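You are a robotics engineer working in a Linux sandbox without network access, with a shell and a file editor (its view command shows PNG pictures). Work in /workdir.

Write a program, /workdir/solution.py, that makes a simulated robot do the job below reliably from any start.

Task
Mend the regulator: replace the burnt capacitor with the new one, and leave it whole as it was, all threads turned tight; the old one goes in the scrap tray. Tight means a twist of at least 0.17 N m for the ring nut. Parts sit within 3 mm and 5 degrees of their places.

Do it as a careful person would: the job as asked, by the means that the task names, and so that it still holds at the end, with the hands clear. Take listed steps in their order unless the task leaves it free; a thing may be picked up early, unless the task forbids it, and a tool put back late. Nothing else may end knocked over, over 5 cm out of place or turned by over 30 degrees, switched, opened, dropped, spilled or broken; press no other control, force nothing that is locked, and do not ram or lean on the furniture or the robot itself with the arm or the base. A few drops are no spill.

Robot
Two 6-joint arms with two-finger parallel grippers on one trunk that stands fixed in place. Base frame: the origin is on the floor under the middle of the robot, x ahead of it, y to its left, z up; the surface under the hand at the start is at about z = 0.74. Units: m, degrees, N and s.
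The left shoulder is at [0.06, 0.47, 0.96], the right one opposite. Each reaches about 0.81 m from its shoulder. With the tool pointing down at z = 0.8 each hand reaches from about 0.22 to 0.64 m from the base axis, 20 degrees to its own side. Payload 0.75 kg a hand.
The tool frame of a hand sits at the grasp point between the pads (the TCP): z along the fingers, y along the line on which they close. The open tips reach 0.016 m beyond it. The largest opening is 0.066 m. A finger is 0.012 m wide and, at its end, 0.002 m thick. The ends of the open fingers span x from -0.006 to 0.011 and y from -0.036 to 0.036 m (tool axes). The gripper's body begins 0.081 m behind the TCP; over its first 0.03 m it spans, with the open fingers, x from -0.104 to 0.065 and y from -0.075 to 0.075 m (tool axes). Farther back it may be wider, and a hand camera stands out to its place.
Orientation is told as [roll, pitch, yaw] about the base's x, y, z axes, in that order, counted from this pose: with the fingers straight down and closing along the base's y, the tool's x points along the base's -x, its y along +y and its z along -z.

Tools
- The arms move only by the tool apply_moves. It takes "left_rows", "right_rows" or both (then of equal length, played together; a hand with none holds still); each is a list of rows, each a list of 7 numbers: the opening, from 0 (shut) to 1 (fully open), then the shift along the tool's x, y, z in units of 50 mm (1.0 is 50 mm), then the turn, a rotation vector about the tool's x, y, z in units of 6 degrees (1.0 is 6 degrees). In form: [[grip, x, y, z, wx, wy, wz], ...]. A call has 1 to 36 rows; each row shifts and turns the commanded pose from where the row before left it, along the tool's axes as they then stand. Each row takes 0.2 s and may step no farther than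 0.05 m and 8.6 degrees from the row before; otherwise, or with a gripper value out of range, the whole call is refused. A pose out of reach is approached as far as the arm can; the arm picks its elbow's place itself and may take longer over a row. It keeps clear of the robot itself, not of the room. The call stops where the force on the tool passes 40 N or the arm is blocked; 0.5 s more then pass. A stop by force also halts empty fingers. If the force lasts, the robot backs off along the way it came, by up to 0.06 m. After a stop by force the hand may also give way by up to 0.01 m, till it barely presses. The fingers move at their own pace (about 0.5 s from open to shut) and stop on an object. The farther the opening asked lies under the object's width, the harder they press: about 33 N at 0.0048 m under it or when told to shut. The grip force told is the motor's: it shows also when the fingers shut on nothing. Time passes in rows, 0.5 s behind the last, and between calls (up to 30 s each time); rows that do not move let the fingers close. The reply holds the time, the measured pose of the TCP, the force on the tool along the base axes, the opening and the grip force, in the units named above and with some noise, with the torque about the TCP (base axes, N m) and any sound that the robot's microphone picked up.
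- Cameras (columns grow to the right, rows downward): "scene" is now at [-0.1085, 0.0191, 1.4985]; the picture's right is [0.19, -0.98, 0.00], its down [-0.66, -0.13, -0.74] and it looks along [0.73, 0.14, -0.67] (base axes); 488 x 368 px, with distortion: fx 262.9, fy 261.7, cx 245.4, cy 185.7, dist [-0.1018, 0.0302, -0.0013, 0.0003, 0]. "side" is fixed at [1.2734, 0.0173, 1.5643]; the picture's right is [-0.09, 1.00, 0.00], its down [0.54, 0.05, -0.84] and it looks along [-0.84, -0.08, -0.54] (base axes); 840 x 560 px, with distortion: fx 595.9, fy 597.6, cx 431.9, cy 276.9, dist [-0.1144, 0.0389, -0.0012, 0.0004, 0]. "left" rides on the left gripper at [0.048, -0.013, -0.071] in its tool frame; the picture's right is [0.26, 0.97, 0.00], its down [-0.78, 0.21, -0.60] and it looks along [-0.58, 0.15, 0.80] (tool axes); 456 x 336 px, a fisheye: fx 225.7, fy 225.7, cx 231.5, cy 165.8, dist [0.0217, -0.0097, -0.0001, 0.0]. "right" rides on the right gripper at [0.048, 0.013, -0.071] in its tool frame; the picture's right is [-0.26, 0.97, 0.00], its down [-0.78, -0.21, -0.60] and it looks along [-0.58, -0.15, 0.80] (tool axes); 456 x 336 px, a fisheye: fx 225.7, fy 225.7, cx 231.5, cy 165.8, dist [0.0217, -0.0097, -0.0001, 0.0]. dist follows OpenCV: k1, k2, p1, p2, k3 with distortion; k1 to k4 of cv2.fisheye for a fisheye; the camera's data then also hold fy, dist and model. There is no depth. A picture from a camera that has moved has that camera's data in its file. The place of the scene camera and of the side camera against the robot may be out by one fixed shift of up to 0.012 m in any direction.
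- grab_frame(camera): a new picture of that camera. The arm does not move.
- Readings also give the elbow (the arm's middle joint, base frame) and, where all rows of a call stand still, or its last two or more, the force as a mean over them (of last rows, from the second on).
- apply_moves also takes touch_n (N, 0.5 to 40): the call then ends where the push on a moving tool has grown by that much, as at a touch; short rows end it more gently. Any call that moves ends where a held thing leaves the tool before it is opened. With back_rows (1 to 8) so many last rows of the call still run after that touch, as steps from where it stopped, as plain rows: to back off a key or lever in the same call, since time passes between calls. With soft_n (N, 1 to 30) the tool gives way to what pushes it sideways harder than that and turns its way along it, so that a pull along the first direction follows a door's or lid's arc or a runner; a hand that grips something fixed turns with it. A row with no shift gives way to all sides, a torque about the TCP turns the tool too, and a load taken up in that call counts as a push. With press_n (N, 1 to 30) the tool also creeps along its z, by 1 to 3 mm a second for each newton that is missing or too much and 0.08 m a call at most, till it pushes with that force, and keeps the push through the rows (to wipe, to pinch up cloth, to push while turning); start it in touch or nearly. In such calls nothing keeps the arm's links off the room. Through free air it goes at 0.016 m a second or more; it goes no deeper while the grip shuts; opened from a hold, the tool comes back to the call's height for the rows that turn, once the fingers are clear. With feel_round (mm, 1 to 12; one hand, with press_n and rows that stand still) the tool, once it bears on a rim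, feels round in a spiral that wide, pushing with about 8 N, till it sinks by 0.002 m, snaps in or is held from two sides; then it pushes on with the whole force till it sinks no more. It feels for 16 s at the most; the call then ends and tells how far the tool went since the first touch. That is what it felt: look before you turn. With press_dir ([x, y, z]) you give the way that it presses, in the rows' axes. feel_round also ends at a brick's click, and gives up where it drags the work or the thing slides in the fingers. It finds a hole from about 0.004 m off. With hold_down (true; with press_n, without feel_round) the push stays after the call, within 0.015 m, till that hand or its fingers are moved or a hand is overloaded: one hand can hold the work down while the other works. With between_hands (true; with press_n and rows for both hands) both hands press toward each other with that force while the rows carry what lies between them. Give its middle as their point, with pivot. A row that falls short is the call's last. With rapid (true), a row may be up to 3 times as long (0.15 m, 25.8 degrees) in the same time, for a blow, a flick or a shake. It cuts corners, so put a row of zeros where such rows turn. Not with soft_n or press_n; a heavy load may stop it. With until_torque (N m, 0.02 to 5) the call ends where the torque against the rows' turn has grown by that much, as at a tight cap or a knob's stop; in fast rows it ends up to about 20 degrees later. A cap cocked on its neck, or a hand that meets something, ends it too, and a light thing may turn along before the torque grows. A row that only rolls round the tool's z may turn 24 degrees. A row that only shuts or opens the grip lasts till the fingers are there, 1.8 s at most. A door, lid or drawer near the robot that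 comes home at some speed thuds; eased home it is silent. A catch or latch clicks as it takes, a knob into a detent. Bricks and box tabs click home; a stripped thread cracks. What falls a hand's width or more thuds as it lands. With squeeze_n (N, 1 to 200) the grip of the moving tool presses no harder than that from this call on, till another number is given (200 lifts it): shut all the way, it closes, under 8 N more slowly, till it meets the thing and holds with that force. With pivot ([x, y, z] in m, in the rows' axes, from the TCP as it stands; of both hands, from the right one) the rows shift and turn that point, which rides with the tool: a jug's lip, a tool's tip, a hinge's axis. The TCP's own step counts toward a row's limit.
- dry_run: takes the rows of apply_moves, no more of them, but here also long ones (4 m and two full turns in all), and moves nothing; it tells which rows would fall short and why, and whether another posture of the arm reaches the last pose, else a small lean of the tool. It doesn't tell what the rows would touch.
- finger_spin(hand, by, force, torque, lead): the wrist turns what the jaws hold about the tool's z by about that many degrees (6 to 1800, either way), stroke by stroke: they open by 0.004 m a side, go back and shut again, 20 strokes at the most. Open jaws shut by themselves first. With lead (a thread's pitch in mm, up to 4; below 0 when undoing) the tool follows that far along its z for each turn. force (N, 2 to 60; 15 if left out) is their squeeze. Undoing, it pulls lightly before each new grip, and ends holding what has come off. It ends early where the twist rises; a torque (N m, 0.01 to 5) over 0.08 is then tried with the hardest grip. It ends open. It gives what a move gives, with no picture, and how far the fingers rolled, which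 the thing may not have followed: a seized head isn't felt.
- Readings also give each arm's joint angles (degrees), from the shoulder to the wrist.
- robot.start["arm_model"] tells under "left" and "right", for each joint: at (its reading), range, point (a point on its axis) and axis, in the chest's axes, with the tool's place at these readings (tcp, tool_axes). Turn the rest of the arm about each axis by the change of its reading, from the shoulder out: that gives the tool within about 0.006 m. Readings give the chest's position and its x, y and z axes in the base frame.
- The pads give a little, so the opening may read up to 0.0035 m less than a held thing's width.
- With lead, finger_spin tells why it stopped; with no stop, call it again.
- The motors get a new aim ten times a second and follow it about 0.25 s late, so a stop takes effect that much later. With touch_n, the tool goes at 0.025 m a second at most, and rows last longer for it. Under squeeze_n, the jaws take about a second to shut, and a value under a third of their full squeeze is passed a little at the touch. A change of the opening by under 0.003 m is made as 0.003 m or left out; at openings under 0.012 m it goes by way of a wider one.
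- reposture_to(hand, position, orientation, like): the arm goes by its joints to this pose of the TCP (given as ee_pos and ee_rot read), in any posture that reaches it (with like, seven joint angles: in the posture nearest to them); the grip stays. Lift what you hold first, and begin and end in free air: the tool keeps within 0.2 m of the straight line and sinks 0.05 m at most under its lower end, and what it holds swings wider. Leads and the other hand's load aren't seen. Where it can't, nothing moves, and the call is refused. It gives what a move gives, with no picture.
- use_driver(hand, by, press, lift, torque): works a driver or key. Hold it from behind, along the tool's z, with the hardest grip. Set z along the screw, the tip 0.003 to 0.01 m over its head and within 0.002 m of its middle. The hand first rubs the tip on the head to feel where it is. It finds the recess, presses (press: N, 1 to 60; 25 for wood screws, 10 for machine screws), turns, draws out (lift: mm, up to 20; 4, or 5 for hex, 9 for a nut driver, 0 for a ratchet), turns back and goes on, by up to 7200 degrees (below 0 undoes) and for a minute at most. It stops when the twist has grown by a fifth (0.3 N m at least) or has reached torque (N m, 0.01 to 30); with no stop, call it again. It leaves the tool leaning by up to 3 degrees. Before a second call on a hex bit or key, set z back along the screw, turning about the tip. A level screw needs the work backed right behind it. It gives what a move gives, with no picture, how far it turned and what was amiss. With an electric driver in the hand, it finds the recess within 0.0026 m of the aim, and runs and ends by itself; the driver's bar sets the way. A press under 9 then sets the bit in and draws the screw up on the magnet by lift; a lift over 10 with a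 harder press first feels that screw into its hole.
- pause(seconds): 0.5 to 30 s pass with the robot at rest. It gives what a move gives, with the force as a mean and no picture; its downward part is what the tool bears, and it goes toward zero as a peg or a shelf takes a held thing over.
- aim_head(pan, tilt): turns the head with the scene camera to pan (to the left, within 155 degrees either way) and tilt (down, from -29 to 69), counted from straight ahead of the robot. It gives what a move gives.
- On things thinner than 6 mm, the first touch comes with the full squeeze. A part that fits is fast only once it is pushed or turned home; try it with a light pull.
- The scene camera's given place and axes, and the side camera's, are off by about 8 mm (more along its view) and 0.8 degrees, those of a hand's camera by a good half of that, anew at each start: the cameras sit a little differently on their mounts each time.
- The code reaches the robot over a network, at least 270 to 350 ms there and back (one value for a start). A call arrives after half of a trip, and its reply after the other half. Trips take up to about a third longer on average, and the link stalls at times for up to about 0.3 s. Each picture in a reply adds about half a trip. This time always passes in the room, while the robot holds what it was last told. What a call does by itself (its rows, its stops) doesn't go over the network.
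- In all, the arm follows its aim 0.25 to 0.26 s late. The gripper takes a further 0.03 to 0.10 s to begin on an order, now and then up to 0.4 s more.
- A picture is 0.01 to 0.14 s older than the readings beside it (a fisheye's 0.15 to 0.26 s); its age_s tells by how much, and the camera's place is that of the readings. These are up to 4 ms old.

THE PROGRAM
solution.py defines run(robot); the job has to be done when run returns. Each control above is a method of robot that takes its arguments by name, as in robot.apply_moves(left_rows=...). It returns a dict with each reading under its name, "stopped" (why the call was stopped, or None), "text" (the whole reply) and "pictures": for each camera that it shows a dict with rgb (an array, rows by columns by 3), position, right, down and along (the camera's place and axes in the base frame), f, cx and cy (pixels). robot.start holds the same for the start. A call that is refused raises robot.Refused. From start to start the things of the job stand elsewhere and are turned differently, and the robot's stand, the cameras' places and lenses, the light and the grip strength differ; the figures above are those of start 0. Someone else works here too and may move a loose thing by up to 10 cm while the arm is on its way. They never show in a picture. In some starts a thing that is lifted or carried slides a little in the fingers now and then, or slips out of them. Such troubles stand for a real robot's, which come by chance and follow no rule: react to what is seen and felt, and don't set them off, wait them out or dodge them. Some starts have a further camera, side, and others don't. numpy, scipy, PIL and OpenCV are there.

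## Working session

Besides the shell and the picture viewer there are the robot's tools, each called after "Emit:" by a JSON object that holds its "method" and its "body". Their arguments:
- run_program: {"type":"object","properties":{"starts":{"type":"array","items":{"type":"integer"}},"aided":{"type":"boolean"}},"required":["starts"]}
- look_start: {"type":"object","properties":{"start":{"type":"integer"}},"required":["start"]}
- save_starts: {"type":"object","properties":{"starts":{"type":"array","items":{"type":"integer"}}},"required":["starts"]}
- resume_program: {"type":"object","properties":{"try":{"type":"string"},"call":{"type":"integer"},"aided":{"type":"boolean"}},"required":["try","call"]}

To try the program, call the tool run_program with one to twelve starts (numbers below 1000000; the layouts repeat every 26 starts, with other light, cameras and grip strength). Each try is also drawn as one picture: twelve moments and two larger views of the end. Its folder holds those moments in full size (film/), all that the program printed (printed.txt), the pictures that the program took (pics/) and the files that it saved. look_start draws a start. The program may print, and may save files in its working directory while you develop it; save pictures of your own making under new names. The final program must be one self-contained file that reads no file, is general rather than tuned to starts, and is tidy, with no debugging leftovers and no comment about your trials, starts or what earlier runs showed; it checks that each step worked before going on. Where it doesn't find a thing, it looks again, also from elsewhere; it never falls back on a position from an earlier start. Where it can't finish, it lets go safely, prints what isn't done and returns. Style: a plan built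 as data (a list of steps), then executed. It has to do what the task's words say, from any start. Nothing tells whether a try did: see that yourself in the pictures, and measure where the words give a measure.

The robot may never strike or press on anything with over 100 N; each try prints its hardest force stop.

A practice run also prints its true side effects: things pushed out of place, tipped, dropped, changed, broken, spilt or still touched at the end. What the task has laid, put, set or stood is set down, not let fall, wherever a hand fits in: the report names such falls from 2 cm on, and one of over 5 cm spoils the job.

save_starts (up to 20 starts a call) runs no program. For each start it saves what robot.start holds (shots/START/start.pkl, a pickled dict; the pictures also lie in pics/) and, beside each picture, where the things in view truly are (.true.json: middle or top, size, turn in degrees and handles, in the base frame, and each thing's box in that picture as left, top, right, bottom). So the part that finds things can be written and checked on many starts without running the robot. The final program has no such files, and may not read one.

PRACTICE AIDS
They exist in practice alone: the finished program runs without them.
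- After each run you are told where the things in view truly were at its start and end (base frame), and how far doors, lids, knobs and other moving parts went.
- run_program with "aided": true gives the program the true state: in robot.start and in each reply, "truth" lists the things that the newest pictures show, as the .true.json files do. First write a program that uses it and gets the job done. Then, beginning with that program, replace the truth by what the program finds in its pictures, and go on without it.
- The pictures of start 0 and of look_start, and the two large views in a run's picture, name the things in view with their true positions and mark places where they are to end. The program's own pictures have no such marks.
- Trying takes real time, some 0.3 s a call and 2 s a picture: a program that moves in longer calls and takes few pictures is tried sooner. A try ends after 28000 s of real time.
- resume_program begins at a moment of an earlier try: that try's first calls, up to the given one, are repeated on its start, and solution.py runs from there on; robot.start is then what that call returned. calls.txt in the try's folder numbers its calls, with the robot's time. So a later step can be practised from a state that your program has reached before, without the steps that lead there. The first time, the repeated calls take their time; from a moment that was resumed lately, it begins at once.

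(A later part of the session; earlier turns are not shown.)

```bash
cd /workdir/dev; sed -n 1,330p j1.py
```

```text
# ---------------------------------------------------------------- the job

TIP = 16 * MM
PITCH, THREAD, TIGHT = 1.5, 9.0, 0.17
STROKE = (-12, 130)  # yaws of the hand against the regulator; farther round, its motor would meet the other hand
LANDING = {'new capacitor': 5, 'cover': 20, 'nut': 9, 'knob': 9}
LIFTS = {'knob': (28, 0.002), 'nut': (24, 0.004), 'cover': (62, 0.006), 'burnt capacitor': (28, 0.002), 'new capacitor': (28, 0.002)}
PUSHES = {'new capacitor': (2, 6, 11, 16, 22), 'cover': (2, 3, 5), 'nut': (2,), 'knob': (2, 6, 11, 16, 22)}
SPOTS = {'regulator': (0.315, -0.02), 'knob': (0.295, -0.145), 'nut': (0.295, -0.2), 'cover': (0.295, -0.3),
         'left': (0.43, 0.16), 'right': (0.43, -0.16)}
PARKED = {'left': standing(0.30, 0.38, 0.98, 45) @ DOWN, 'right': standing(0.30, -0.32, 0.98, -45) @ DOWN}
SIDES = ('right', 'left')
SIDESTEPS = (0.0, 1.3, -1.3)


def grasp(height, yaw=0.0, tilt=0.0, x=0.0, pad=1.0):
    """A pose of the tool in a thing's axes: the point of the finger tips at pad (mm along the tool's x) lies
    at x and height (mm), and the tool leans back by tilt, with its camera on top."""
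    return shift(x * MM, 0, height * MM) @ turn('z', yaw) @ turn('y', tilt) @ DOWN @ shift(-pad * MM, 0, -TIP)


def by_its_sides(height):
    return [(side, grasp(height, yaw, tilt, 3)) for tilt in (10, 25) for side in SIDES[::-1] for yaw in (180, 0)]


# The ways to take each thing, as (hand, grasp), the best first.
GRASPS = {
    'regulator': by_its_sides(18), 'open regulator': by_its_sides(4),
    'knob': [('right', grasp(3.5, yaw, 15, pad=2)) for yaw in (0, 45, 90)],
    'nut': [('right', grasp(2, yaw)) for yaw in range(0, 360, 45)],
    'cover': [('right', grasp(15, yaw)) for yaw in (0, 180)],
    'capacitor': [(side, grasp(22, yaw, tilt, pad=4)) for tilt in (35, 42) for side in SIDES for yaw in (0, 180)],
    'lying capacitor': [(side, inv(LYING) @ grasp(4, yaw, tilt, pad=3)) for tilt in (0, 30) for side in SIDES for yaw in (0, 180)],
    'upturned capacitor': [(side, inv(UPTURNED) @ grasp(13, yaw, 40, pad=4)) for side in SIDES for yaw in (0, 180)],
}
# Grasps that only serve to fetch a part from an awkward place.
SPARE_GRASPS = {
    'knob': [('right', grasp(3.5, yaw, 20, pad=2)) for yaw in range(0, 360, 45)],
    'nut': [('right', grasp(2, yaw, 20, pad=2)) for yaw in range(0, 360, 45)],
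    'cover': [('right', shift(z=17 * MM) @ turn('x', roll) @ grasp(0, yaw)) for roll in (9, -9, 16, -16) for yaw in (0, 180)],
}
# Where the left hand pins the regulator down while a part is worked on, and from where it watches the cover go on.
HOLDS = {'knob': grasp(42, 180, 48, 2, -1), 'nut': grasp(42, 180, 48, -48, -1), 'capacitor': grasp(14, 180, 48, -45, -1)}
WATCH = grasp(60, 180, 55, -95, -1)


def kind(thing):
    return thing.name.split()[-1]


class Trouble(Exception):
    """A step didn't work out."""


class Job:
    """The steps of the job. Each starts from what is known, so that it can be run again after some trouble."""

    def __init__(self, robot):
        self.link = Link(robot)
        self.left, self.right = self.link.hands
        self.bench = Bench(self.link)
        self.regulator = self.bench['regulator']
        self.home = self.workplace = self.lost = None
        self.misses, self.snapped = 0, set()

    # ---- moving

    def other(self, hand):
        return self.left if hand is self.right else self.right

    def fits(self, hand, thing):
        return -4.5 * MM < hand.width - thing.size[1] < max(2 * MM, 0.07 * thing.size[1])

    def check(self, hand, stopped=None):
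        """Makes sure that a move wasn't stopped and that what was held still is."""
        thing = self.bench.held(hand)
        if thing and stopped:
            self.link.call('pause', seconds=0.5)
        if thing and not self.fits(hand, thing):
            scrapped = thing.name == 'burnt capacitor' and self.bench['tray'].covers(thing.hull).all()
            self.bench.drop(thing, thing.pose)
            thing.seat, self.lost = (None, None) if scrapped else (thing.seat, (hand, thing))
            raise Trouble(f'the {thing.name} slipped out of the fingers')
        if stopped:
            raise Trouble(f'the {hand.side} hand was stopped: {stopped}')

    def headroom(self, pose, points, margin, but=None):
        """How far some points of a tool at a pose stay above all that is within a margin of them."""
        points = apply(pose, points)
        return (points[:, 2] - self.bench.heights(points, margin, but)).min()

    def travel(self, hand, pose, mm=None, **options):
        """Goes to a pose over the top of whatever stands on the way, and there corrects to within mm."""
        here, held, way = hand.pose, self.bench.held(hand), []
        if np.linalg.norm(pose[:2, 3] - here[:2, 3]) > 0.025 or gap(here, pose)[1] > 20:
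            way = [here, hand.halfway(pose), pose]
            points = np.vstack([gripper_points(OPENING), *([apply(inv(here), held.hull)] if held else [])])
            track = [here] + line(way[0], way[1], 0.02) + line(way[1], way[2], 0.02)
            z = max(p[2, 3] - self.headroom(p, points, 0.035) for p in track) + (0.022 if held else 0.015)
            way = [shift(z=max(0, z - p[2, 3])) @ p for p in way]
        self.check(hand, hand.move(*way, pose, **options))
        if mm and gap(hand.pose, pose)[0] > mm * MM:
            self.check(hand, hand.settle(pose, mm, **options))

    def rise(self, hand, mm, step=0.01):
        self.check(hand, hand.move(up(hand.pose, mm), step=step))

    def park(self, hand):
        """Takes a hand out of the way, after it has set down what it holds."""
        if self.bench.held(hand):
            self.lay_aside(self.bench.held(hand))
        if gap(hand.pose, PARKED[hand.side])[0] > 0.03:
            self.rise(hand, 25)
            self.travel(hand, PARKED[hand.side], grip=1.0)

    # ---- looking

    def sight(self, hand, thing, where, views):
        """Looks at a thing from poses behind and above where() (both in mm), and makes sure that it is still there."""
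        was = thing.pose
        if not hand.grip and not self.bench.held(hand):
            self.rise(hand, 22)
        for back, height in views:
            self.travel(hand, up(where() @ shift(z=-back * MM), height), grip=None if self.bench.held(hand) else 1.0)
            if not self.bench.look(hand, thing):
                self.lost = hand, thing
                raise Trouble(f'the {thing.name} is not where it was')
            dist, angle = gap(was, thing.pose)
            if dist > 0.035 or angle > 15:
                raise Trouble(f'the {thing.name} has been moved')

    def locate(self, hand, thing):
        """Looks for a lost thing: on its own seat, if it was lost there, then all around from several sides."""
        bench, pose, grip = self.bench, thing.pose, None if self.bench.held(hand) else 1.0
        seat = self.regulator.pose @ SEATS.get(thing.name, shift(1.0))
        if np.linalg.norm(seat[:2, 3] - pose[:2, 3]) < 0.02:
            self.travel(hand, up(seat @ grasp(0, 0 if hand is self.right else 180, 15), 75), grip=grip)
            enough = SEEN if thing.host else SURE
            bench.seat(thing)
            if bench.inspect(hand, thing) > enough and (thing.seat - SEATS[thing.name])[2, 3] > -0.002:
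                return
            bench.drop(thing, pose)
        ray = (pose[:3, 3] - hand.arm.shoulder)[:2]
        for back, side, height in ((0.03, 0, 0.13), (0.12, 0.07, 0.17), (0.12, -0.07, 0.17), (-0.06, 0, 0.17)):
            view = standing(*hand.arm.shoulder[:2], TABLE_TOP + height, np.degrees(np.arctan2(ray[1], ray[0])))
            view = view @ shift(min(np.linalg.norm(ray) - back, 0.52), side) @ DOWN
            if gap(view, self.other(hand).pose)[0] < 0.28:
                self.park(self.other(hand))
            self.travel(hand, view, grip=grip)
            if bench.look(hand, thing, 0.2):
                return
        raise Trouble(f'the {thing.name} was not found')

    # ---- taking and leaving

    def spots(self, thing, wish):
        """Free and level places for a thing that is turned as the regulator is, the nearest to a wish first."""
        ground = np.mgrid[-1:1:5j, -1:1:5j, 0:1].reshape(3, -1).T * thing.size / 2
        for move in sorted(np.mgrid[-3:4, -8:9].reshape(2, -1).T * 0.01, key=np.linalg.norm):
            pose = standing(*(wish + move), self.bench.level(np.r_[wish + move, 0]), -90)
            points = apply(pose, ground)
            if (self.bench.heights(points, 0.018, thing) < pose[2, 3] + MM).all() and (self.bench.level(points) == pose[2, 3]).all():
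                yield pose

    def spot(self, thing):
        pose = next(self.spots(thing, SPOTS[thing.name]), None)
        if pose is None:
            raise Trouble(f'there is no room for the {thing.name}')
        return pose

    def leeway(self, thing, tool):
        """By how many mm the fingers of a tool at a pose can open beyond a thing without meeting another, if at all."""
        return next((mm for mm in (18, 12, 8) if self.headroom(tool, gripper_points(thing.size[1] + mm * MM), mm * MM / 5, thing.root) > 0), None)

    def choose(self, thing, pose, grasps, goals):
        """The least strain with which a free hand can take a thing from a pose to one of some goals, that hand and its grasp."""
        options = []
        for side, grip in grasps:
            hand = getattr(self, side)
            if not self.bench.held(hand) and (pose @ grip)[2, 2] < -0.5:
                cramped = {18: 0.0, 12: 0.03, 8: 0.06, None: 0.5}[self.leeway(thing, pose @ grip)]
                strain = max(0.96, hand.strain(pose @ grip), min(hand.strain(goal @ grip) for goal in goals))
                options.append((strain + cramped, hand, grip))
        options = sorted((option for option in options if option[0] <= 1.1), key=lambda option: option[0])
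        return next((option for option in options if option[1].clears(pose @ option[2])), (np.inf, None, None))

    def reach(self, hand, thing, grip):
        """Brings the open fingers round a thing."""
        where = lambda: thing.pose @ grip
        top = (thing.hull[:, 2].max() - apply(where(), [0, 0, TIP])[2]) / MM
        self.sight(hand, thing.root, where, ((40, top + 15), (0, max(top, 15) + 8)))
        opening = min(1.0, (thing.size[1] + (self.leeway(thing, where()) or 8) * MM) / OPENING)
        if opening == 1.0:
            self.travel(hand, up(where(), top + 6), 1.2)
        self.travel(hand, where(), 1.2, step=0.01, grip=opening)

    def shut_on(self, hand, thing):
        hand.fingers(0)
        if not self.fits(hand, thing):
            self.lost = (hand, thing) if thing.host else None
            raise Trouble(f'the fingers missed the {thing.name}')

    def grab(self, hand, thing):
        self.shut_on(hand, thing)
        thing.put(thing.pose, hand)
        thing.seat[1, 3] -= apply(thing.seat, apply(inv(thing.seat), TIP * UP) * UP)[1]

    def take(self, thing, grasps, goals):
        """Picks up a loose thing so that it can be brought to one of some goals."""
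        _, hand, grip = self.choose(thing, thing.pose, grasps, goals)
        if hand is None:
            self.lost = self.right if thing.pose[1, 3] < 0 else self.left, thing
            raise Trouble(f'no hand can take the {thing.name} where it lies')
        if gap(thing.pose, self.other(hand).pose)[0] < 0.26:
            self.park(self.other(hand))
        self.reach(hand, thing, grip)
        if thing is self.regulator and self.home is None:
            self.home = hand, hand.q, inv(hand.arm.forward(hand.q + hand.skew)) @ thing.pose
        self.grab(hand, thing)
        self.rise(hand, 18, step=0.005)

    def easiest(self, thing, goals):
        return min(goals, key=lambda goal: thing.host.strain(goal @ inv(thing.seat)))

    def release(self, hand, mm=30, ease=True):
        if ease:
            hand.ease()
        hand.fingers(hand.width + 0.014)
        self.rise(hand, mm)

    def set_down(self, thing, goal, mm=2.5):
        """Lowers a held thing till it rests at the pose goal(), and lets go."""
        hand = thing.host
        self.travel(hand, up(goal() @ inv(thing.seat), 25))
        self.bench.look(hand, self.bench['board'], 0)
        pose = goal()
        where = pose @ inv(thing.seat)
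        self.travel(hand, up(where, 10), mm)
        self.check(hand, hand.move(up(where, -3), step=0.004))
        if abs(thing.pose[2, 3] - pose[2, 3]) > 0.008:
            raise Trouble(f'the {thing.name} did not come down where it should')
        self.bench.place(thing, slid(pose, thing.pose), 2, 2)
        self.release(hand, ease=thing is not self.regulator)

    def steady(self, hold):
        """The left hand pins the regulator to the table with the tips of its shut fingers."""
        hand, where = self.left, lambda: self.regulator.pose @ hold
        if hand.grip or gap(hand.pose, where())[0] > 0.007:
            self.sight(hand, self.regulator, where, ((0, 45),))
            self.travel(hand, up(where(), 15), grip=0.0)
            self.travel(hand, up(where(), 5), 1.5, step=0.005)
        self.check(hand, hand.move(where(), push=-10 * UP))

    # ---- the nut

    def nut_pose(self, yaw):
        return self.bench['nut'].pose @ grasp(2, yaw)

    def grip_nut(self, yaw, look):
        """Takes a new grip on the nut, with the hand at a yaw against the regulator.
        The camera sees the regulator well only from the far end of a stroke."""
        hand, was = self.right, self.regulator.pose
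        now = wrap(yaw_of(inv(was) @ hand.pose @ DOWN) - 60) + 60
        if not hand.grip:
            hand.ease()
            hand.fingers(0.037)
        seen = not (look and now > 100 > yaw) or self.bench.look(hand, self.regulator, 0.02)
        if abs(now - yaw) > 8:
            self.check(hand, hand.roll(now - yaw))
        if look and yaw > 100:
            seen = self.bench.look(hand, self.regulator, 0.02)
        if not seen or gap(was, self.regulator.pose)[1] > 8:
            raise Trouble('the regulator did not stay in place')
        self.check(hand, hand.settle(self.nut_pose(yaw), 1.5))
        self.shut_on(hand, self.bench['nut'])

    def wind(self, degrees):
        """Notes that the nut was turned up its thread. Gives its height above its seat (mm)."""
        nut = self.bench['nut']
        height = np.clip((nut.seat - SEATS['nut'])[2, 3] / MM + degrees / 360 * PITCH, 0, THREAD)
        self.bench.seat(nut, height)
        return height

    def unscrew(self):
        hand, (near, far) = self.right, STROKE
        for stroke in range(int((THREAD - self.wind(0)) / PITCH * 360 / (far - near)) + 3):
            self.grip_nut(near, stroke % 4 == 1)
            self.check(hand, hand.roll(near - far))
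            self.wind(far - near)
        self.grip_nut(0, False)

    def screw(self):
        """Runs the nut down stroke by stroke, then tightens it."""
        hand, (near, far), idle, margin = self.right, STROKE, [0.05], 0.04
        for stroke in range(24):
            snug = hand.roll(far - near, 20 if self.wind(0) > 1.2 else 8, until_torque=0.08)
            height = self.wind(wrap(yaw_of(inv(self.regulator.pose) @ hand.pose @ DOWN) - 60) + 60 - far)
            if not snug:
                idle.append(hand.torque[2])
            self.grip_nut(far, stroke % 2 == 0 or snug)
            if snug:
                self.steady(HOLDS['nut'])
                twist = self.tighten() - np.clip(np.mean(idle), 0.02, 0.08)
                if twist > TIGHT + margin:
                    if height > 2.5:
                        self.release(hand)
                        self.detach(self.bench['nut'])
                        raise Trouble('the nut has jammed on its way down')
                    return self.wind(-720)
                margin = min(margin, 0.0 if twist > TIGHT / 2 else 0.04)
                self.wind(-60)
                self.grip_nut(far, True)
        raise Trouble('the nut does not come tight')

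    def tighten(self):
        """Turns on in small steps till the torque is well above what is asked, or the fingers slip. Gives that torque."""
        hand, torques = self.right, []
        for _ in range(10):
            self.check(hand, hand.roll(6))
            if not self.fits(hand, self.bench['nut']):
                return 0.0
            torques.append(hand.torque[2])
            if len(torques) > 3 and np.mean(torques[-4:]) > TIGHT + 0.13:
                break
        return np.mean(torques[-4:])

    # ---- getting hold of the parts
```

```bash
cd /workdir/dev; sed -n 330,603p j1.py
```

```text
    def detach(self, part):
        """Takes a part off the regulator, with the right hand."""
        hand = self.right
        if kind(part) in HOLDS:
            self.steady(HOLDS[kind(part)])
        else:
            self.park(self.left)
        self.reach(hand, part, GRASPS[kind(part)][0][1])
        if part.name == 'nut':
            self.unscrew()
        self.grab(hand, part)
        low, (mm, step) = hand.pose, LIFTS[part.name]
        stopped = hand.move(up(low, mm), step=step)
        popped, risen = 'pop' in self.link.heard, gap(low, hand.pose)[0] > mm * MM / 2
        self.check(hand)
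        left_behind = self.bench.look(hand, self.regulator, 0) or part.name == 'cover'
        if stopped or not risen or not (popped or left_behind):
            hand.move(low, step=0.004)
            self.bench.seat(part, (THREAD - PITCH) * (part.name == 'nut'))
            raise Trouble(f'the {part.name} has not come free')

    def beds(self, part, wish, suits):
        """A few free poses near a wish for a capacitor to lie in, of those that suit."""
        poses = (spot @ turn('z', yaw) @ LYING for spot in itertools.islice(self.spots(part, wish), 0, None, 9) for yaw in range(0, 360, 30))
        poses = list(itertools.islice(filter(suits, poses), 6))
        if not poses:
            raise Trouble(f'there is no room for the {part.name}')
        return poses

    def turn_about(self, part, goals):
        """Lays a capacitor that has fallen over so that a hand can take it by its top end."""
        if tilt_of(part.pose) > 135:
            self.take(part, GRASPS['upturned capacitor'], [part.pose])
            self.lay_aside(part)
            if self.choose(part, part.pose, GRASPS['capacitor'], goals)[0] < 1:
                return
        beds = self.beds(part, part.pose[:2, 3], lambda pose: self.choose(part, pose, GRASPS['capacitor'], goals)[0] < 1)
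        self.take(part, GRASPS['lying capacitor'], beds)
        self.set_down(part, lambda: self.easiest(part, beds))

    def lay_aside(self, thing):
        """Sets a held thing down on a free place; a capacitor, which can't stand, on its side."""
        hand = thing.host
        if kind(thing) != 'capacitor':
            return self.set_down(thing, lambda: self.spot(thing))
        if (LYING @ inv(thing.seat))[2, 2] > 0:
            thing.seat = thing.seat @ turn('z', 180)
        beds = self.beds(thing, np.array(SPOTS[hand.side]), lambda pose: hand.strain(pose @ inv(thing.seat)) < 1)
        thing.rest = LYING
        self.set_down(thing, lambda: self.easiest(thing, beds))

    def seats(self, part):
        """The poses in which a part sits rightly on the regulator."""
        yaws = {'capacitor': (0, 180), 'nut': range(0, 360, 45)}.get(kind(part), (0,))
        return [self.regulator.pose @ SEATS[part.name] @ turn('z', yaw) for yaw in yaws]

    def in_tray(self, part):
        """Poses in which a part rests on the tray's floor."""
        middle = self.bench['tray'].pose[:3, 3] + 4 * MM * UP
        return [standing(*middle - 0.015 * unit((middle - hand.arm.shoulder) * [1, 1, 0]), yaw) @ part.rest
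                for hand in self.link.hands for yaw in range(-180, 180, 10)]

    # ---- the steps

    def survey(self):
        """Finds the things with the head's camera."""
        bench, names = self.bench, ('board', 'regulator', 'tray', 'new capacitor')
        for hand in (self.right, self.left):
            self.park(hand)
        for pan, tilt in ((12, 50), (0, 44), (25, 56)):
            self.link.call('aim_head', pan=pan, tilt=tilt)
            pic, board = bench.picture(None), bench['board']
            for thing in (bench[name] for name in names):
                if thing.seat is None and (thing is board or board.seat is not None):
                    middle, level = (np.array([0.55, 0.1]), TABLE_TOP) if thing is board else (board.pose[:2, 3], BOARD_TOP)
                    score, pose, rest = bench.search(pic, pic.told, thing, middle, 0.33, None, [level])
                    if score > SURE:
                        bench.place(thing, pose, 6, 3)
                        thing.rest = rest
            missing = [name for name in names if bench[name].seat is None]
            if not missing:
                return bench.doubt(bench.loose(), on_surface(13, 0.01))
        raise Trouble('not found: ' + ', '.join(missing))

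    def carry(self, goal, mm):
        thing = self.regulator
        if thing.host is None:
            whole = self.bench['knob'].host is thing
            self.take(thing, GRASPS['regulator' if whole else 'open regulator'], [goal()])
        self.set_down(thing, goal, mm)

    def bring(self):
        """Stands the regulator on the table, where both hands can work on it."""
        thing = self.regulator
        if self.workplace is None or thing.host or (np.array(gap(thing.pose, self.workplace)) > (0.03, 12)).any():
            self.carry(lambda: self.spot(thing), 2.5)
            self.workplace = thing.pose

    def remove(self, name):
        """Takes a part off and lays it aside, or in the tray if it is the burnt one."""
        part, burnt = self.bench[name], name == 'burnt capacitor'
        goals = lambda: self.in_tray(part) if burnt else [self.spot(part)]
        if part.seat is None:
            return
        if part.host is self.regulator:
            self.bring()
            self.detach(part)
        elif part.host is None:
            self.take(part, GRASPS['lying capacitor'] + GRASPS['upturned capacitor'] if burnt else GRASPS[name], goals())
        if burnt:
            self.sight(part.host, self.bench['tray'], lambda: self.easiest(part, goals()) @ inv(part.seat), ((0, 60),))
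        self.set_down(part, lambda: self.easiest(part, goals()))
        if burnt:
            part.seat = None

    def refit(self, name):
        """Puts a part in its place on the regulator. If it doesn't go home, it is tried a little to either side, then taken anew."""
        part, bench = self.bench[name], self.bench
        self.bring()
        if self.misses == len(SIDESTEPS):
            self.misses = 0
            if part.host in self.link.hands:
                self.lay_aside(part)
        if part.host is self.regulator:
            if name == 'nut' or part in self.snapped:
                return self.straighten(part) if name == 'knob' else None
            self.detach(part)
        elif part.host is None:
            strain = self.choose(part, part.pose, GRASPS[kind(part)], self.seats(part))[0]
            if kind(part) == 'capacitor' and strain > 1:
                self.turn_about(part, self.seats(part))
            elif np.isinf(strain):
                self.take(part, SPARE_GRASPS[name], [self.spot(part)])
                self.lay_aside(part)
            self.take(part, GRASPS[kind(part)], self.seats(part))
        hand = part.host
        yaw = yaw_of(inv(self.regulator.pose) @ self.easiest(part, self.seats(part)))
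        where = lambda: self.regulator.pose @ SEATS[name] @ shift(SIDESTEPS[self.misses] * MM) @ turn('z', yaw) @ inv(part.seat)
        landing = LANDING[name]
        if name == 'cover':
            self.sight(self.left, self.regulator, lambda: self.regulator.pose @ WATCH, ((0, 0),))
            self.travel(hand, up(where(), 45))
            bench.check_grip(bench.picture(hand), hand)
            for height in (45, 30):
                self.travel(hand, up(where(), height), 2.0)
                bench.look(self.left, self.regulator, 0)
        elif name == 'nut':
            self.steady(HOLDS['nut'])
            yaw = STROKE[1] - yaw_of(inv(part.seat) @ DOWN)
            self.sight(hand, self.regulator, where, ((0, landing + 45), (0, landing + 18)))
        else:
            self.park(self.other(hand))
            self.sight(hand, self.regulator, where, ((0, landing + 45), (0, landing + 15)))
        if name == 'nut':
            self.travel(hand, up(where(), 25), 1.2)
        self.travel(hand, up(where(), landing + 5), 0.8, step=0.003)
        if not self.press(hand, part, where):
            self.misses += 1
            raise Trouble(f'the {name} does not go home')
        self.misses = 0
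        bench.seat(part, THREAD * (name == 'nut'))
        if name != 'nut':
            self.release(hand, 45)
        if name in ('cover', 'knob'):
            self.approve(hand, part)

    def fasten(self):
        """Screws the nut down tight."""
        hand, nut = self.right, self.bench['nut']
        if nut.host is not self.regulator:
            self.refit('nut')
        elif hand.grip or not self.fits(hand, nut):
            self.bring()
            self.steady(HOLDS['nut'])
            self.reach(hand, nut, grasp(2, STROKE[1]))
            self.shut_on(hand, nut)
        self.screw()
        self.release(hand, 45)

    def press(self, hand, part, where):
        """Pushes a held part down onto its seat with rising force, till it snaps home or lies on it. Tells if it does."""
        depth, heights = THREAD * MM * (part.name == 'nut'), []
        for force in PUSHES[part.name]:
            goal = where()
            goal[2, 3] = hand.pose[2, 3] + np.clip(goal[2, 3] + depth - hand.pose[2, 3], -0.009, 0)
            self.check(hand, hand.move(goal, step=0.002, push=-force * UP))
            if 'snap' in self.link.heard:
                self.snapped.add(part)
                return True
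            heights.append(hand.pose[2, 3] - where()[2, 3])
            if force > 10 and (heights[-1] > 0.0038 or kind(part) == 'capacitor' and heights[0] - heights[-1] < 0.0012):
                return False
        if part.name == 'cover':
            self.bench.look(self.left, self.regulator, 0)
        return hand.pose[2, 3] - where()[2, 3] - depth < {'cover': 0.006, 'nut': 0.008}.get(part.name, -1)

    def straighten(self, knob):
        """Turns a knob that sits awry till it points as it did."""
        hand = self.right
        self.steady(HOLDS['knob'])
        self.reach(hand, knob, GRASPS['knob'][0][1])
        self.shut_on(hand, knob)
        centre = inv(hand.pose) @ knob.pose
        self.check(hand, hand.move(knob.pose @ turn('z', -yaw_of(knob.seat)) @ inv(centre)))
        self.bench.seat(knob)
        self.release(hand, 45)
        self.approve(hand, knob)

    def approve(self, hand, part):
        """Makes sure by a picture that a part sits in its place."""
        seen = self.bench.inspect(hand, part) > SURE
        miss = between(SEATS[part.name], part.seat)
        if seen and (abs(miss[5]) > np.radians(3.5) if part.name == 'knob' else miss[2] > 0.004):
            raise Trouble(f'the {part.name} sits awry')
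        self.bench.seat(part)
        if not seen:
            raise Trouble(f'the {part.name} is not seen in its place')

    def replace(self):
        """Puts the regulator back where it was. That place is kept as the joint angles with which it was first taken."""
        if self.regulator.host is None:
            self.park(self.right)
        hand, q, seat = self.home
        self.carry(lambda: slid(standing(0, 0, BOARD_TOP, -90), hand.arm.forward(q + hand.skew) @ seat), 1.0)

    def withdraw(self):
        for hand in self.link.hands:
            self.park(hand)

    # ---- trouble

    def recover(self):
        """Lifts the hands clear of the work, and finds again what was lost."""
        for hand in (self.right, self.left):
            if not hand.grip and hand.width > 0.005 and not self.bench.held(hand):
                self.release(hand)
            elif self.headroom(hand.pose, gripper_points(hand.width), 0.01) < 0.01:
                self.rise(hand, 30)
        if self.lost:
            self.locate(*self.lost)
            self.lost = None

    def attempt(self, step, *arguments, tries=10, seconds=600):
        """Runs a step till it has worked, or the tries or the time are used up. Tells if it has worked."""
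        end = self.link.time + seconds
        for again in itertools.takewhile(lambda _: self.link.time < end, range(tries)):
            try:
                if again:
                    self.recover()
                getattr(self, step)(*arguments)
                return True
            except (Trouble, self.link.robot.Refused) as trouble:
                print(f'{" ".join((step, *arguments))}: {trouble}')
        return False


PLAN = [
    ('survey',), ('bring',),
    ('remove', 'knob'), ('remove', 'nut'), ('remove', 'cover'), ('remove', 'burnt capacitor'),
    ('refit', 'new capacitor'), ('refit', 'cover'), ('refit', 'nut'), ('fasten',), ('refit', 'knob'),
    ('replace',), ('withdraw',),
]


def run(robot):
    job = Job(robot)
    for done, step in enumerate(PLAN):
        if not job.attempt(*step):
            job.lost = None
            job.attempt('withdraw', tries=3)
            print('Not done: ' + ', '.join(' '.join(step) for step in PLAN[done:]))
            return
    print('The regulator is mended.')
```

```bash
cd /workdir/dev; cat b1.py f1.py harness.py
```

```text
# ---------------------------------------------------------------- keeping track of the things

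SEEN, SURE, LEGIBLE = 0.3, 0.45, 0.6
NEAR, FAR = (9, 6, 4, 3, 2, 2), (22, 14, 9, 5, 3, 2, 2)
FIXED, PLAY = spread(0.01, 0.01), spread(1.2, 0.35)
# What may happen to a held thing: how far it sinks (mm), give or take (mm, degrees), and how much better that has to fit.
GRIP_CHANGES = [(0, 1.2, 0.3, NEAR, 0), (5, 1.2, 1, NEAR, 0.11), (0, 5, 0.3, FAR, 0.16), (0, 5, 10, FAR, 0.2)]
SPIN = {'knob': 6}  # degrees by which a round thing may turn between the pads
SKEW = np.radians([0.6, 0.7, 0.9, 2.5, 1.8, 4.5])


def on_surface(mm, degrees):
    return spread((mm, mm, 0.01), (0.01, 0.01, degrees))


def printed(thing, rest):
    """Whether a thing that rests in this way shows the new capacitor's print on top."""
    return thing.name == 'new capacitor' and 45 < tilt_of(rest) < 135


class Bench:
    """What is known of the things and of the arms' errors: a Kalman filter that is fed with pictures."""

    def __init__(self, link):
        self.link, self.latest = link, None
        self.things = {name: Thing(name) for name in SHAPES}
        self.slots = {item: slice(6 * i, 6 * i + 6) for i, item in enumerate(link.hands + list(self.things.values()))}
        self.cov = variance(*[SKEW] * len(link.hands), *[FIXED] * len(self.things))
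        self['table'].put(shift(z=TABLE_TOP))
        for name in ('cover', 'nut', 'knob', 'burnt capacitor'):
            self.seat(self[name])

    def __getitem__(self, name):
        return self.things[name]

    def seat(self, part, mm=0.0):
        part.host, part.seat, part.rest = self['regulator'], up(SEATS[part.name], mm), UPRIGHT

    def place(self, thing, pose, mm, degrees):
        """Notes that a thing rests at a pose, give or take."""
        slot = self.slots[thing]
        thing.put(pose)
        self.cov[slot, :] = self.cov[:, slot] = 0
        self.cov[slot, slot] = variance(on_surface(mm, degrees))

    def drop(self, thing, pose):
        """Notes that a thing may have fallen from a pose."""
        self.place(thing, slid(standing(*pose[:2, 3], self.level(pose[:3, 3]), -90) @ thing.rest, pose), 10, 10)
        thing.fallen = True

    def doubt(self, things, sigma):
        """Notes that some things may all be off by one and the same nudge."""
        for a, b in itertools.product(things, things):
            self.cov[self.slots[a], self.slots[b]] += variance(sigma)

    def whole(self, thing):
        """The shapes of a thing and of all that sits on it."""
        return thing.shapes + [Placed(s, t.seat) for t in self.things.values() if t.host is thing for s in t.shapes]

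    def held(self, hand):
        return next((t for t in self.things.values() if t.host is hand), None)

    def loose(self):
        return [t for t in self.things.values() if t.host is None and t.seat is not None and t.name != 'table']

    def scene(self, viewer, without=()):
        """All that is known to be there, as a camera on the viewer (a hand or None) would see it."""
        things = [t for t in self.things.values() if t.root is t and t.seat is not None and t not in without]
        return ([(self.whole(t), t.pose) for t in things]
                + [(gripper_shapes(h.width), h.pose) for h in self.link.hands if h is not viewer])

    def level(self, points):
        """The height of the board or the table under some points."""
        on_board = self['board'].seat is not None and self['board'].covers(points)
        return np.where(on_board, BOARD_TOP, TABLE_TOP)

    def heights(self, points, margin, but=None):
        """The top of whatever stands within a margin of each of some points."""
        top, loose = np.full(np.shape(points)[:-1], TABLE_TOP), self.loose()
        for t in self.things.values():
            if t.root in loose and t.root is not but:
                top = np.where(t.covers(points, margin), np.maximum(top, t.hull[:, 2].max()), top)
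        return top

    def free(self, points, margin, but):
        """Which points keep a margin from the loose things and from the board's edge."""
        return self.heights(points, margin, but) < self.level(points) + MM

    def picture(self, hand):
        camera = hand.side if hand else 'scene'
        pic = Picture(self.link.call('grab_frame', camera=camera)['pictures'][camera])
        return without_fingers(pic, hand.mount, hand.width) if hand else pic

    def search(self, pic, camera, thing, point, radius, viewer=None, levels=(BOARD_TOP, TABLE_TOP)):
        """The best agreement that a thing reaches anywhere within a radius of a point, its pose there and the way it rests."""
        shapes, backdrop = self.whole(thing), self.scene(viewer, [thing])
        ground = [(t.shapes, t.pose) for t in (self['table'], self['board']) if t.seat is not None and t is not thing]
        known = [t.hull for t in self.things.values() if t.root.seat is not None and t.root is not thing and t.name not in ('table', 'board')]
        known += [apply(h.pose, corners(b.lo, b.hi)) for h in self.link.hands if h is not viewer for b in gripper_shapes(h.width)]
        unknown = pic.hiding(apply(inv(camera), hull) for hull in known)
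        best, most = (0.0, None, None), 0.0
        for z, (rest, swing) in itertools.product(levels, RESTS[thing.name][:None if viewer else 1]):
            start = standing(*point[:2], z, -90) @ rest
            allowed = lambda p: (thing.name == 'board') | (self.level(p) == z) & self.free(p, 0.003, thing)
            in_holder = viewer and thing.name == 'new capacitor' and tilt_of(rest) < 45
            if in_holder and tilt_of(thing.rest) > 45 or rest is UPTURNED and not thing.fallen:
                continue
            for rough, pose in scan(unknown, camera, shapes, start, 0.02 if in_holder else radius, swing, ground, allowed):
                fit, eye = Fit(shapes, pose), Fit(None, camera)
                refine(pic, eye, np.eye(4), [fit], variance(spread((0.01, 0.01, 4), 0.6), on_surface(10, 10)), backdrop, (5, 3, 2))
                score = min(1.5 * rough, agreement(pic, eye.pose, shapes, fit.pose, backdrop + [(shapes, fit.pose)]))
                if viewer and printed(thing, rest):
                    likeness, fit.pose = read_print(pic, eye.pose, fit.pose)
                    score = likeness * (likeness > LEGIBLE)
                pose = slid(pose, camera @ inv(eye.pose) @ fit.pose)
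                core = apply(pose, corners(thing.size * [-0.35, -0.35, 0.15], thing.size * [0.35, 0.35, 0.85]))
                if rough * score > most and (thing.name == 'board' or self.heights(core, 0, thing).max() < z + MM):
                    best, most = (score, pose, rest), rough * score
        return best

    def prior(self, hand, things):
        """How the poses of a hand and of some things hang on the filter's state, and their covariance."""
        H = np.zeros((6 + 6 * len(things), len(self.cov)))
        H[:6, self.slots[hand]] = hand.arm.chain(hand.q + hand.skew)[1]
        for k, thing in enumerate(things, 1):
            H[6 * k:6 * k + 6, self.slots[thing]] = np.eye(6) * (thing.host is None)
        return H, H @ self.cov @ H.T + variance(PLAY, *[spread(3, 2) if t.host else FIXED for t in things])

    def align(self, pic, hand, start, reaches):
        """Fits the hand and the things in its view to a picture: each seen thing's agreement, the fits and their covariance."""
        carried = [self.held(h) for h in self.link.hands if h is not hand and self.held(h)]
        near = [t for t in self.loose() + carried if t.name == 'board' or gap(t.pose, hand.pose)[0] < 0.35]
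        while True:
            tool, fits = Fit(None, hand.arm.forward(hand.q + hand.skew)), [Fit(self.whole(t), t.pose) for t in near]
            tool.pose, backdrop = start, self.scene(hand, near)
            cov = refine(pic, tool, hand.mount, fits, self.prior(hand, near)[1], backdrop, reaches)
            scene = backdrop + [(f.shapes, f.pose) for f in fits]
            scores = {t: agreement(pic, tool.pose @ hand.mount, f.shapes, f.pose, scene) for t, f in zip(near, fits)}
            if all(score >= SEEN for score in scores.values()):
                return scores, [tool] + fits, cov
            near = [t for t in near if scores[t] >= SEEN]

    def learn(self, hand, things, fits, cov):
        """Takes the outcome of a fit into the filter."""
        H, prior = self.prior(hand, things)
        gain = self.cov @ H.T @ np.linalg.inv(prior)
        change = gain @ np.concatenate([between(f.prior, f.pose) for f in fits])
        self.cov -= gain @ (prior - cov) @ gain.T
        for h in self.link.hands:
            h.skew, h.offset = h.skew + change[self.slots[h]], h.offset + change[self.slots[h]]
        for thing in self.loose():
            thing.put(nudged(thing.pose, change[self.slots[thing]]))
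        hand.offset, hand.looked = hand.arm.solve(fits[0].pose, hand.q + hand.skew) - hand.q, True
        for thing, fit in zip(things, fits[1:]):
            thing.put(fit.pose, thing.host)

    def check_grip(self, pic, hand):
        """Finds how the held thing sits in the fingers, where it may have slid, swung or turned."""
        thing = self.held(hand)
        shapes, back = self.whole(thing), inv(hand.pose)
        spin = thing.seat[:3, 2] * np.radians(SPIN.get(thing.name, 0))
        backdrop, tries = [(s, back @ pose) for s, pose in self.scene(hand, [thing])], []
        for sunk, mm, degrees, reaches, handicap in GRIP_CHANGES:
            fit, cov = Fit(shapes, back @ up(thing.pose, -sunk)), variance(FIXED, spread((mm, 0.3, mm), (0.3, degrees, 0.1)))
            cov[-3:, -3:] += np.outer(spin, spin)
            refine(pic, Fit(None, np.eye(4)), hand.mount, [fit], cov, backdrop, reaches)
            tries.append((agreement(pic, hand.mount, shapes, fit.pose, backdrop + [(shapes, fit.pose)]) - handicap, fit.pose))
        score, seat = max(tries, key=lambda t: t[0])
        if score >= SEEN:
            thing.seat = seat
        return score

    def look(self, hand, target, radius=0.13, wary=False):
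        """Takes a picture with a hand's camera and corrects the places of the hand and of the things.
        A target that isn't plainly where it was, or any if wary, is sought within a radius. Tells if it was seen."""
        self.latest = pic = self.picture(hand)
        if self.held(hand):
            self.check_grip(pic, hand)
        self.doubt([hand], np.radians([0.02] * 6))
        for thing in self.loose():
            self.doubt([thing], on_surface(*[0.05 if thing.name == 'board' else 1.5 if thing is target else 0.3] * 2))
        starts, reaches = [hand.pose], NEAR if hand.looked else FAR
        if not hand.looked:
            found = self.search(pic, hand.pose @ hand.mount, target, target.pose[:3, 3], 0.06, hand)[1]
            starts += [] if found is None else [target.pose @ inv(found) @ hand.pose]
        scores, fits, cov = max((self.align(pic, hand, s, reaches) for s in starts), key=lambda a: sum(a[0].values()))
        plain = scores.get(target, 0) > SURE + (-0.07 if target.name in ('regulator', 'board', 'tray') else 0.1)
        if radius and (wary or not plain):
            score, pose, rest = self.search(pic, fits[0].pose @ hand.mount, target, target.pose[:3, 3], radius, hand)
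            moved = pose is not None and (gap(pose, target.pose)[0] > 0.02 or rest is not target.rest)
            if score > max(SURE if moved else SEEN, scores.get(target, 0)) + 0.05:
                self.place(target, pose, 8, 5)
                target.rest = rest
                scores, fits, cov = self.align(pic, hand, fits[0].pose, reaches)
        if scores:
            self.learn(hand, list(scores), fits, cov)
        if target in scores and printed(target, target.rest):
            likeness, pose = read_print(pic, hand.pose @ hand.mount, target.pose)
            if likeness > LEGIBLE and gap(pose, target.pose)[0] > 0.004:
                self.place(target, pose, 3, 3)
        return target in scores

    def inspect(self, hand, part):
        """Finds how a part sits on the regulator. Gives its agreement with the picture."""
        regulator, seat = part.host, part.seat
        self.look(hand, regulator, 0.02, True)
        part.host, part.seat = None, None
        backdrop, camera, tries = self.scene(hand), hand.pose @ hand.mount, []
        for mm in (0, 8):
            fit = Fit(part.shapes, regulator.pose @ up(seat, mm))
            refine(self.latest, Fit(None, camera), np.eye(4), [fit], variance(FIXED, spread((1, 1, 3), (0.5, 0.5, 10))), backdrop, NEAR)
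            tries.append((agreement(self.latest, camera, fit.shapes, fit.pose, backdrop + [(fit.shapes, fit.pose)]) - 0.01 * mm, fit.pose))
        score, pose = max(tries, key=lambda t: t[0])
        part.put(pose, regulator)
        return score


# ---------------------------------------------------------------- the fingers in a hand's own camera

# Corners of a finger in the tool's axes (mm), y counted from its pad: far edge, tip, near edge.
FINGER_LINES = [((-21.1, 5.6, -40.0), (-0.9, 0.0, 16.0), 24), ((-0.9, 0.0, 16.0), (8.7, 0.1, 16.1), 5),
                ((8.7, 2.1, 16.3), (15.1, 15.3, -15.0), 14)]
FINGER_HULLS = [
    [(-0.9, 0, 16), (8.7, 0, 16.2), (8.7, 2.1, 16.3), (-29, 7, -60), (-29, 22, -60), (15.5, 3.2, -17), (15.5, 16, -17),
     (15.5, 7, -54), (15.5, 20, -54)],
    [(16 + 9 * np.cos(a), y, -39 + 9 * np.sin(a)) for a in np.arange(12) * np.pi / 6 for y in (4, 23.5)]
    + [(x, y, -66) for x in (-20, 22) for y in (7, 25)],
]


def finger_edges(width):
    P, D = [], []
    for side in (-1, 1):
        for a, b, n in FINGER_LINES:
            a, b = np.array(a) * MM, np.array(b) * MM
            margin = min(0.25, 2 * MM / np.linalg.norm(b - a))
            P.append((a + np.linspace(margin, 1 - margin, n)[:, None] * (b - a) + [0, width / 2, 0]) * [1, side, 1])
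            D.append(np.tile(unit(b - a) * [1, side, 1] * side, (n, 1)))
    return np.vstack(P), np.vstack(D)


def finger_hulls(width):
    return [(np.array(hull) * MM + [0, width / 2, 0]) * [1, side, 1] for side in (-1, 1) for hull in FINGER_HULLS]


def without_fingers(pic, mount, width):
    return pic.hiding(apply(inv(mount), hull) for hull in finger_hulls(width))


def fit_mount(pic, nominal, width):
    """Where the camera sits on the tool, from the outlines of the dark fingers. Also gives the share that matched."""
    P, D = finger_edges(width)
    value = cv2.GaussianBlur(pic.rgb.max(2).astype(np.float32), (0, 0), 0.7)
    weight, mount, rows = spread(4.5, 0.4) ** -2.0, nominal, np.arange(len(P))
    for reach in (36, 20, 10, 5, 3):
        uv, _, normal = image_edges(pic, inv(mount), P, D)
        s = np.arange(-reach - 3, reach + 3.01, 0.25)
        line = uv[:, None] - s[None, :, None] * normal[:, None]
        profile = map_coordinates(value, [line[..., 1], line[..., 0]], order=1, mode='nearest')
        rise = profile[:, 8:] - profile[:, :-8]
        inside = np.pad(profile, ((0, 0), (8, 0)), mode='edge')[:, :rise.shape[1]]
        score = rise * np.clip((100 - inside) / 30, 0.01, 1)
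        i = np.clip(score.argmax(1), 2, rise.shape[1] - 3)
        a, b, c = rise[rows, i - 2], rise[rows, i], rise[rows, i + 2]
        offset = s[i + 4] + 0.5 * np.clip(0.5 * (a - c) / np.minimum(a - 2 * b + c, -1e-9), -1, 1)
        target, like = uv - offset[:, None] * normal, np.clip(score[rows, i] / 25, 0, 1)
        for soften in (4, 2, 1, 1):
            uv = pic.project(apply(inv(mount), P))
            miss = ((target - uv) * normal).sum(1)
            J = np.stack([((pic.project(apply(inv(nudged(mount, 1e-5 * e)), P)) - uv) * normal).sum(1) / 1e-5 for e in np.eye(6)], 1)
            w = like / (1 + (miss / (0.12 * reach * soften)) ** 2) / (0.15 * reach) ** 2
            mount = nudged(mount, np.linalg.solve(J.T @ (J * w[:, None]) + np.diag(weight), J.T @ (w * miss) + weight * between(mount, nominal)))
    return mount, float((like * (abs(miss) < 0.8)).mean())


# ================================================================ DEV HARNESS
import builtins, pickle, time, os, traceback
np.set_printoptions(suppress=True, linewidth=220, precision=1)
def note(*a):
    with open('dbg.txt', 'a') as f: builtins.print(*a, file=f)
def rpy(T): return Rotation.from_matrix((T @ DOWN)[:3, :3]).as_euler('xyz', degrees=True)
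def fmt(T): return f'{T[:3,3]*1000}{rpy(T)}'
def fmo(T): return f"{T[:3,3]*1000}{Rotation.from_matrix(T[:3,:3]).as_euler('xyz', degrees=True)}"
def mmdeg(d): return np.r_[d[:3]*1000, np.degrees(d[3:])]
DEV = {'n': 0, 'truth': None, 'pics': 0}
_call = Link.call
def call(self, name, **a):
    r = _call(self, name, **a); DEV['n'] += 1
    if r.get('truth'): DEV['truth'] = r['truth']
    DEV['text'] = r['text']
    s = f"#{DEV['n']} {name[:6]} t={r.get('time_s')}"
    for h in self.hands:
        if (h.side + '_rows' in a or a.get('hand') == h.side) and name != 'dry_run':
            s += f" {h.side[0].upper()}{len(a.get(h.side + '_rows', []))} {fmt(h.pose)} F{h.force} T{np.round(h.torque*100).astype(int)} w{h.width*1000:.1f} g{h.squeeze:.0f}"
    s += ' ' + ' '.join(f'{k}={np.round(v,2) if not isinstance(v,str) else v}' for k, v in a.items() if 'rows' not in k)
    extra = [l for l in r['text'].split('\n') if l.strip() and not l.startswith(('left_', 'right_', 'time_s', 'chest', 'head', 'left joints', 'right joints'))]
    note(s, ('STOP ' + str(r['stopped'])[:100]) if r.get('stopped') else '', extra if extra and name != 'grab_frame' else '')
    return r
Link.call = call
def truth(name): return [t for t in DEV['truth'] if t['name'] == name and 'centre' in t][0]
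def checkpoint(job, tag):
    robot, job.link.robot = job.link.robot, None
    def plain(o):
        return o
    with open(f"ck_{DEV['n']:03d}_{tag}.pkl", 'wb') as f:
        P = pickle.Pickler(f); P.persistent_id = lambda o: o.__name__ if isinstance(o, type) and globals().get(o.__name__) is o and o.__module__ == __name__ else None
        P.dump((job, DEV))
    job.link.robot = robot
    note(f"== checkpoint {DEV['n']} {tag}")
def restore(robot, path):
    with open(path, 'rb') as f:
        U = pickle.Unpickler(f); U.persistent_load = lambda n: globals()[n]
        job, dev = U.load()
    DEV.update(dev); job.link.robot = robot
    for n,t in job.bench.things.items(): t.shapes=SHAPES[n]
    return job
def draw(pic, camera, scene, only=None, sc=2, gamma=0.8):
    im = cv2.resize(((pic.rgb[:, :, ::-1] / 255.) ** gamma * 255).astype(np.uint8), None, fx=sc, fy=sc, interpolation=cv2.INTER_CUBIC)
    cs, _ = cv2.findContours(cv2.resize(pic.blocked.astype(np.uint8), None, fx=sc, fy=sc, interpolation=cv2.INTER_NEAREST), cv2.RETR_LIST, cv2.CHAIN_APPROX_SIMPLE); cv2.drawContours(im, cs, -1, (255, 100, 0), 1)
    for shapes, pose in (only or scene):
        P, D, ch = outline(pic, camera, shapes, pose, scene)
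        if not len(P): continue
        for u, c in zip((pic.project(apply(inv(camera) @ pose, P)) + 0.5) * sc - 0.5, ch): cv2.circle(im, tuple(np.round(u * 16).astype(int)), 12, (0, 255, 0) if c.any() else (255, 0, 255), -1, cv2.LINE_AA, 4)
    return im
def grid(ims, cols=2, out='/workdir/v/a.png'):
    ims = list(ims); h = max(i.shape[0] for i in ims); w = max(i.shape[1] for i in ims)
    ims = [cv2.copyMakeBorder(i, 0, h - i.shape[0], 0, w - i.shape[1], 0) for i in ims]
    while len(ims) % cols: ims.append(np.zeros_like(ims[0]))
    cv2.imwrite(out, np.vstack([np.hstack(ims[i:i + cols]) for i in range(0, len(ims), cols)]))

NAMES={'brown job board':'board','scrap tray':'tray','regulator base':'regulator','regulator cover':'cover','ring nut':'nut','speed knob':'knob','burnt capacitor':'burnt capacitor','new capacitor':'new capacitor'}
def tposes(truth):
    return {NAMES[t['name']]:(standing(*t['centre'][:2],t['foot_top_z'][0],t['yaw']),t.get('tilt',0)) for t in truth or [] if t['name'] in NAMES and 'foot_top_z' in t and 'centre' in t}
def truthline():
    tp=tposes(DEV['truth'])
    out=[]
    for n,(p,t) in tp.items():
        if n in('board','tray'): continue
        if 'regulator' in tp and n in SEATS and gap(p,tp['regulator'][0]@SEATS[n])[0]<.06:
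            d=inv(tp['regulator'][0]@SEATS[n])@p; out.append(f"{n[:5]} seat{np.round(d[:3,3]*1e3).astype(int)} y{yaw_of(d):.0f} t{t}")
        else: out.append(f"{n[:5]} {np.round(p[:3,3]*1e3).astype(int)} y{yaw_of(p):.0f} t{t}")
    return ' | '.join(out)
if 'Bench' in globals():
    _look,_align,_grip,_picture,_search,_inspect=Bench.look,Bench.align,Bench.check_grip,Bench.picture,Bench.search,Bench.inspect
    def picture(self,hand):
        pic=_picture(self,hand)
        if DEV['truth']: note('     T:',truthline())
        return pic
    def align(self,*a):
        r=_align(self,*a); DEV['scores']={t.name[:5]:round(s,2) for t,s in r[0].items()}; return r
    def search(self,pic,camera,thing,*a):
        t0=time.process_time(); r=_search(self,pic,camera,thing,*a); note('     search',thing.name,None if r[1] is None else fmo(r[1]@inv(r[2])),round(r[0],2),'lying' if r[1] is not None and r[2][2,2]<.5 else '',f'{time.process_time()-t0:.1f}s'); return r
    def check_grip(self,pic,hand):
        t=self.held(hand); b=t.seat; r=_grip(self,pic,hand); note('     grip',t.name,round(r,2),'moved',mmdeg(between(b,t.seat)),'seat',t.seat[:3,3]*1e3); return r
    def inspect(self,hand,part):
        r=_inspect(self,hand,part); note('     inspect',part.name,round(r,2),mmdeg(between(SEATS[part.name],part.seat))); return r
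    def look(self,hand,target,*a):
        before={n:(t.host.name if isinstance(t.host,Thing) else t.host.side if t.host else None,t.seat,t.rest) for n,t in self.things.items()}
        hs=[(h.q,h.offset,h.looked,h.width,h.mount,h.skew) for h in self.link.hands]; was=inv(target.pose)@hand.pose; cov=self.cov.copy()
        r=_look(self,hand,target,*a); pic=self.latest
        tp=tposes(DEV['truth'])
        note('     look',hand.side,target.name,r,DEV['scores'],'eps',mmdeg(between(hand.arm.forward(hand.q+hand.skew),hand.pose)),'rel',mmdeg(between(was,inv(target.pose)@hand.pose)),'err',mmdeg(between(tp[target.name][0],target.pose))[[0,1,5]] if target.name in tp else '')
        cv2.imwrite(f"l_{DEV['n']:03d}.jpg",draw(pic,hand.pose@hand.mount,self.scene(hand)))
        pickle.dump((pic.data,hand.side,target.name,a,before,hs,DEV['truth'],cov),open(f"k_{DEV['n']:03d}.pkl",'wb'))
        return r
    Bench.look,Bench.align,Bench.check_grip,Bench.picture,Bench.search,Bench.inspect=look,align,check_grip,picture,search,inspect
    _attempt,_recover=Job.attempt,Job.recover
    def attempt(self,step,*a,**k):
        note('=====',step,a)
        try: r=_attempt(self,step,*a,**k)
        except Exception: note(traceback.format_exc()); raise
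        self.bench.latest=None; checkpoint(self,step+''.join(x[:4] for x in a)); return r
    def recover(self):
        self.bench.latest=None; checkpoint(self,'trouble'); _recover(self)
    Job.attempt,Job.recover=attempt,recover
    def print(*a): note('!!!!',*a); builtins.print(f"#{DEV['n']}",*a)
def peek(job,camera):
    job.link.call('grab_frame',camera=camera); note('     T:',truthline())
def play(job,plan):
    for step in plan:
        if not job.attempt(*step): return print('NOT DONE',step)
```

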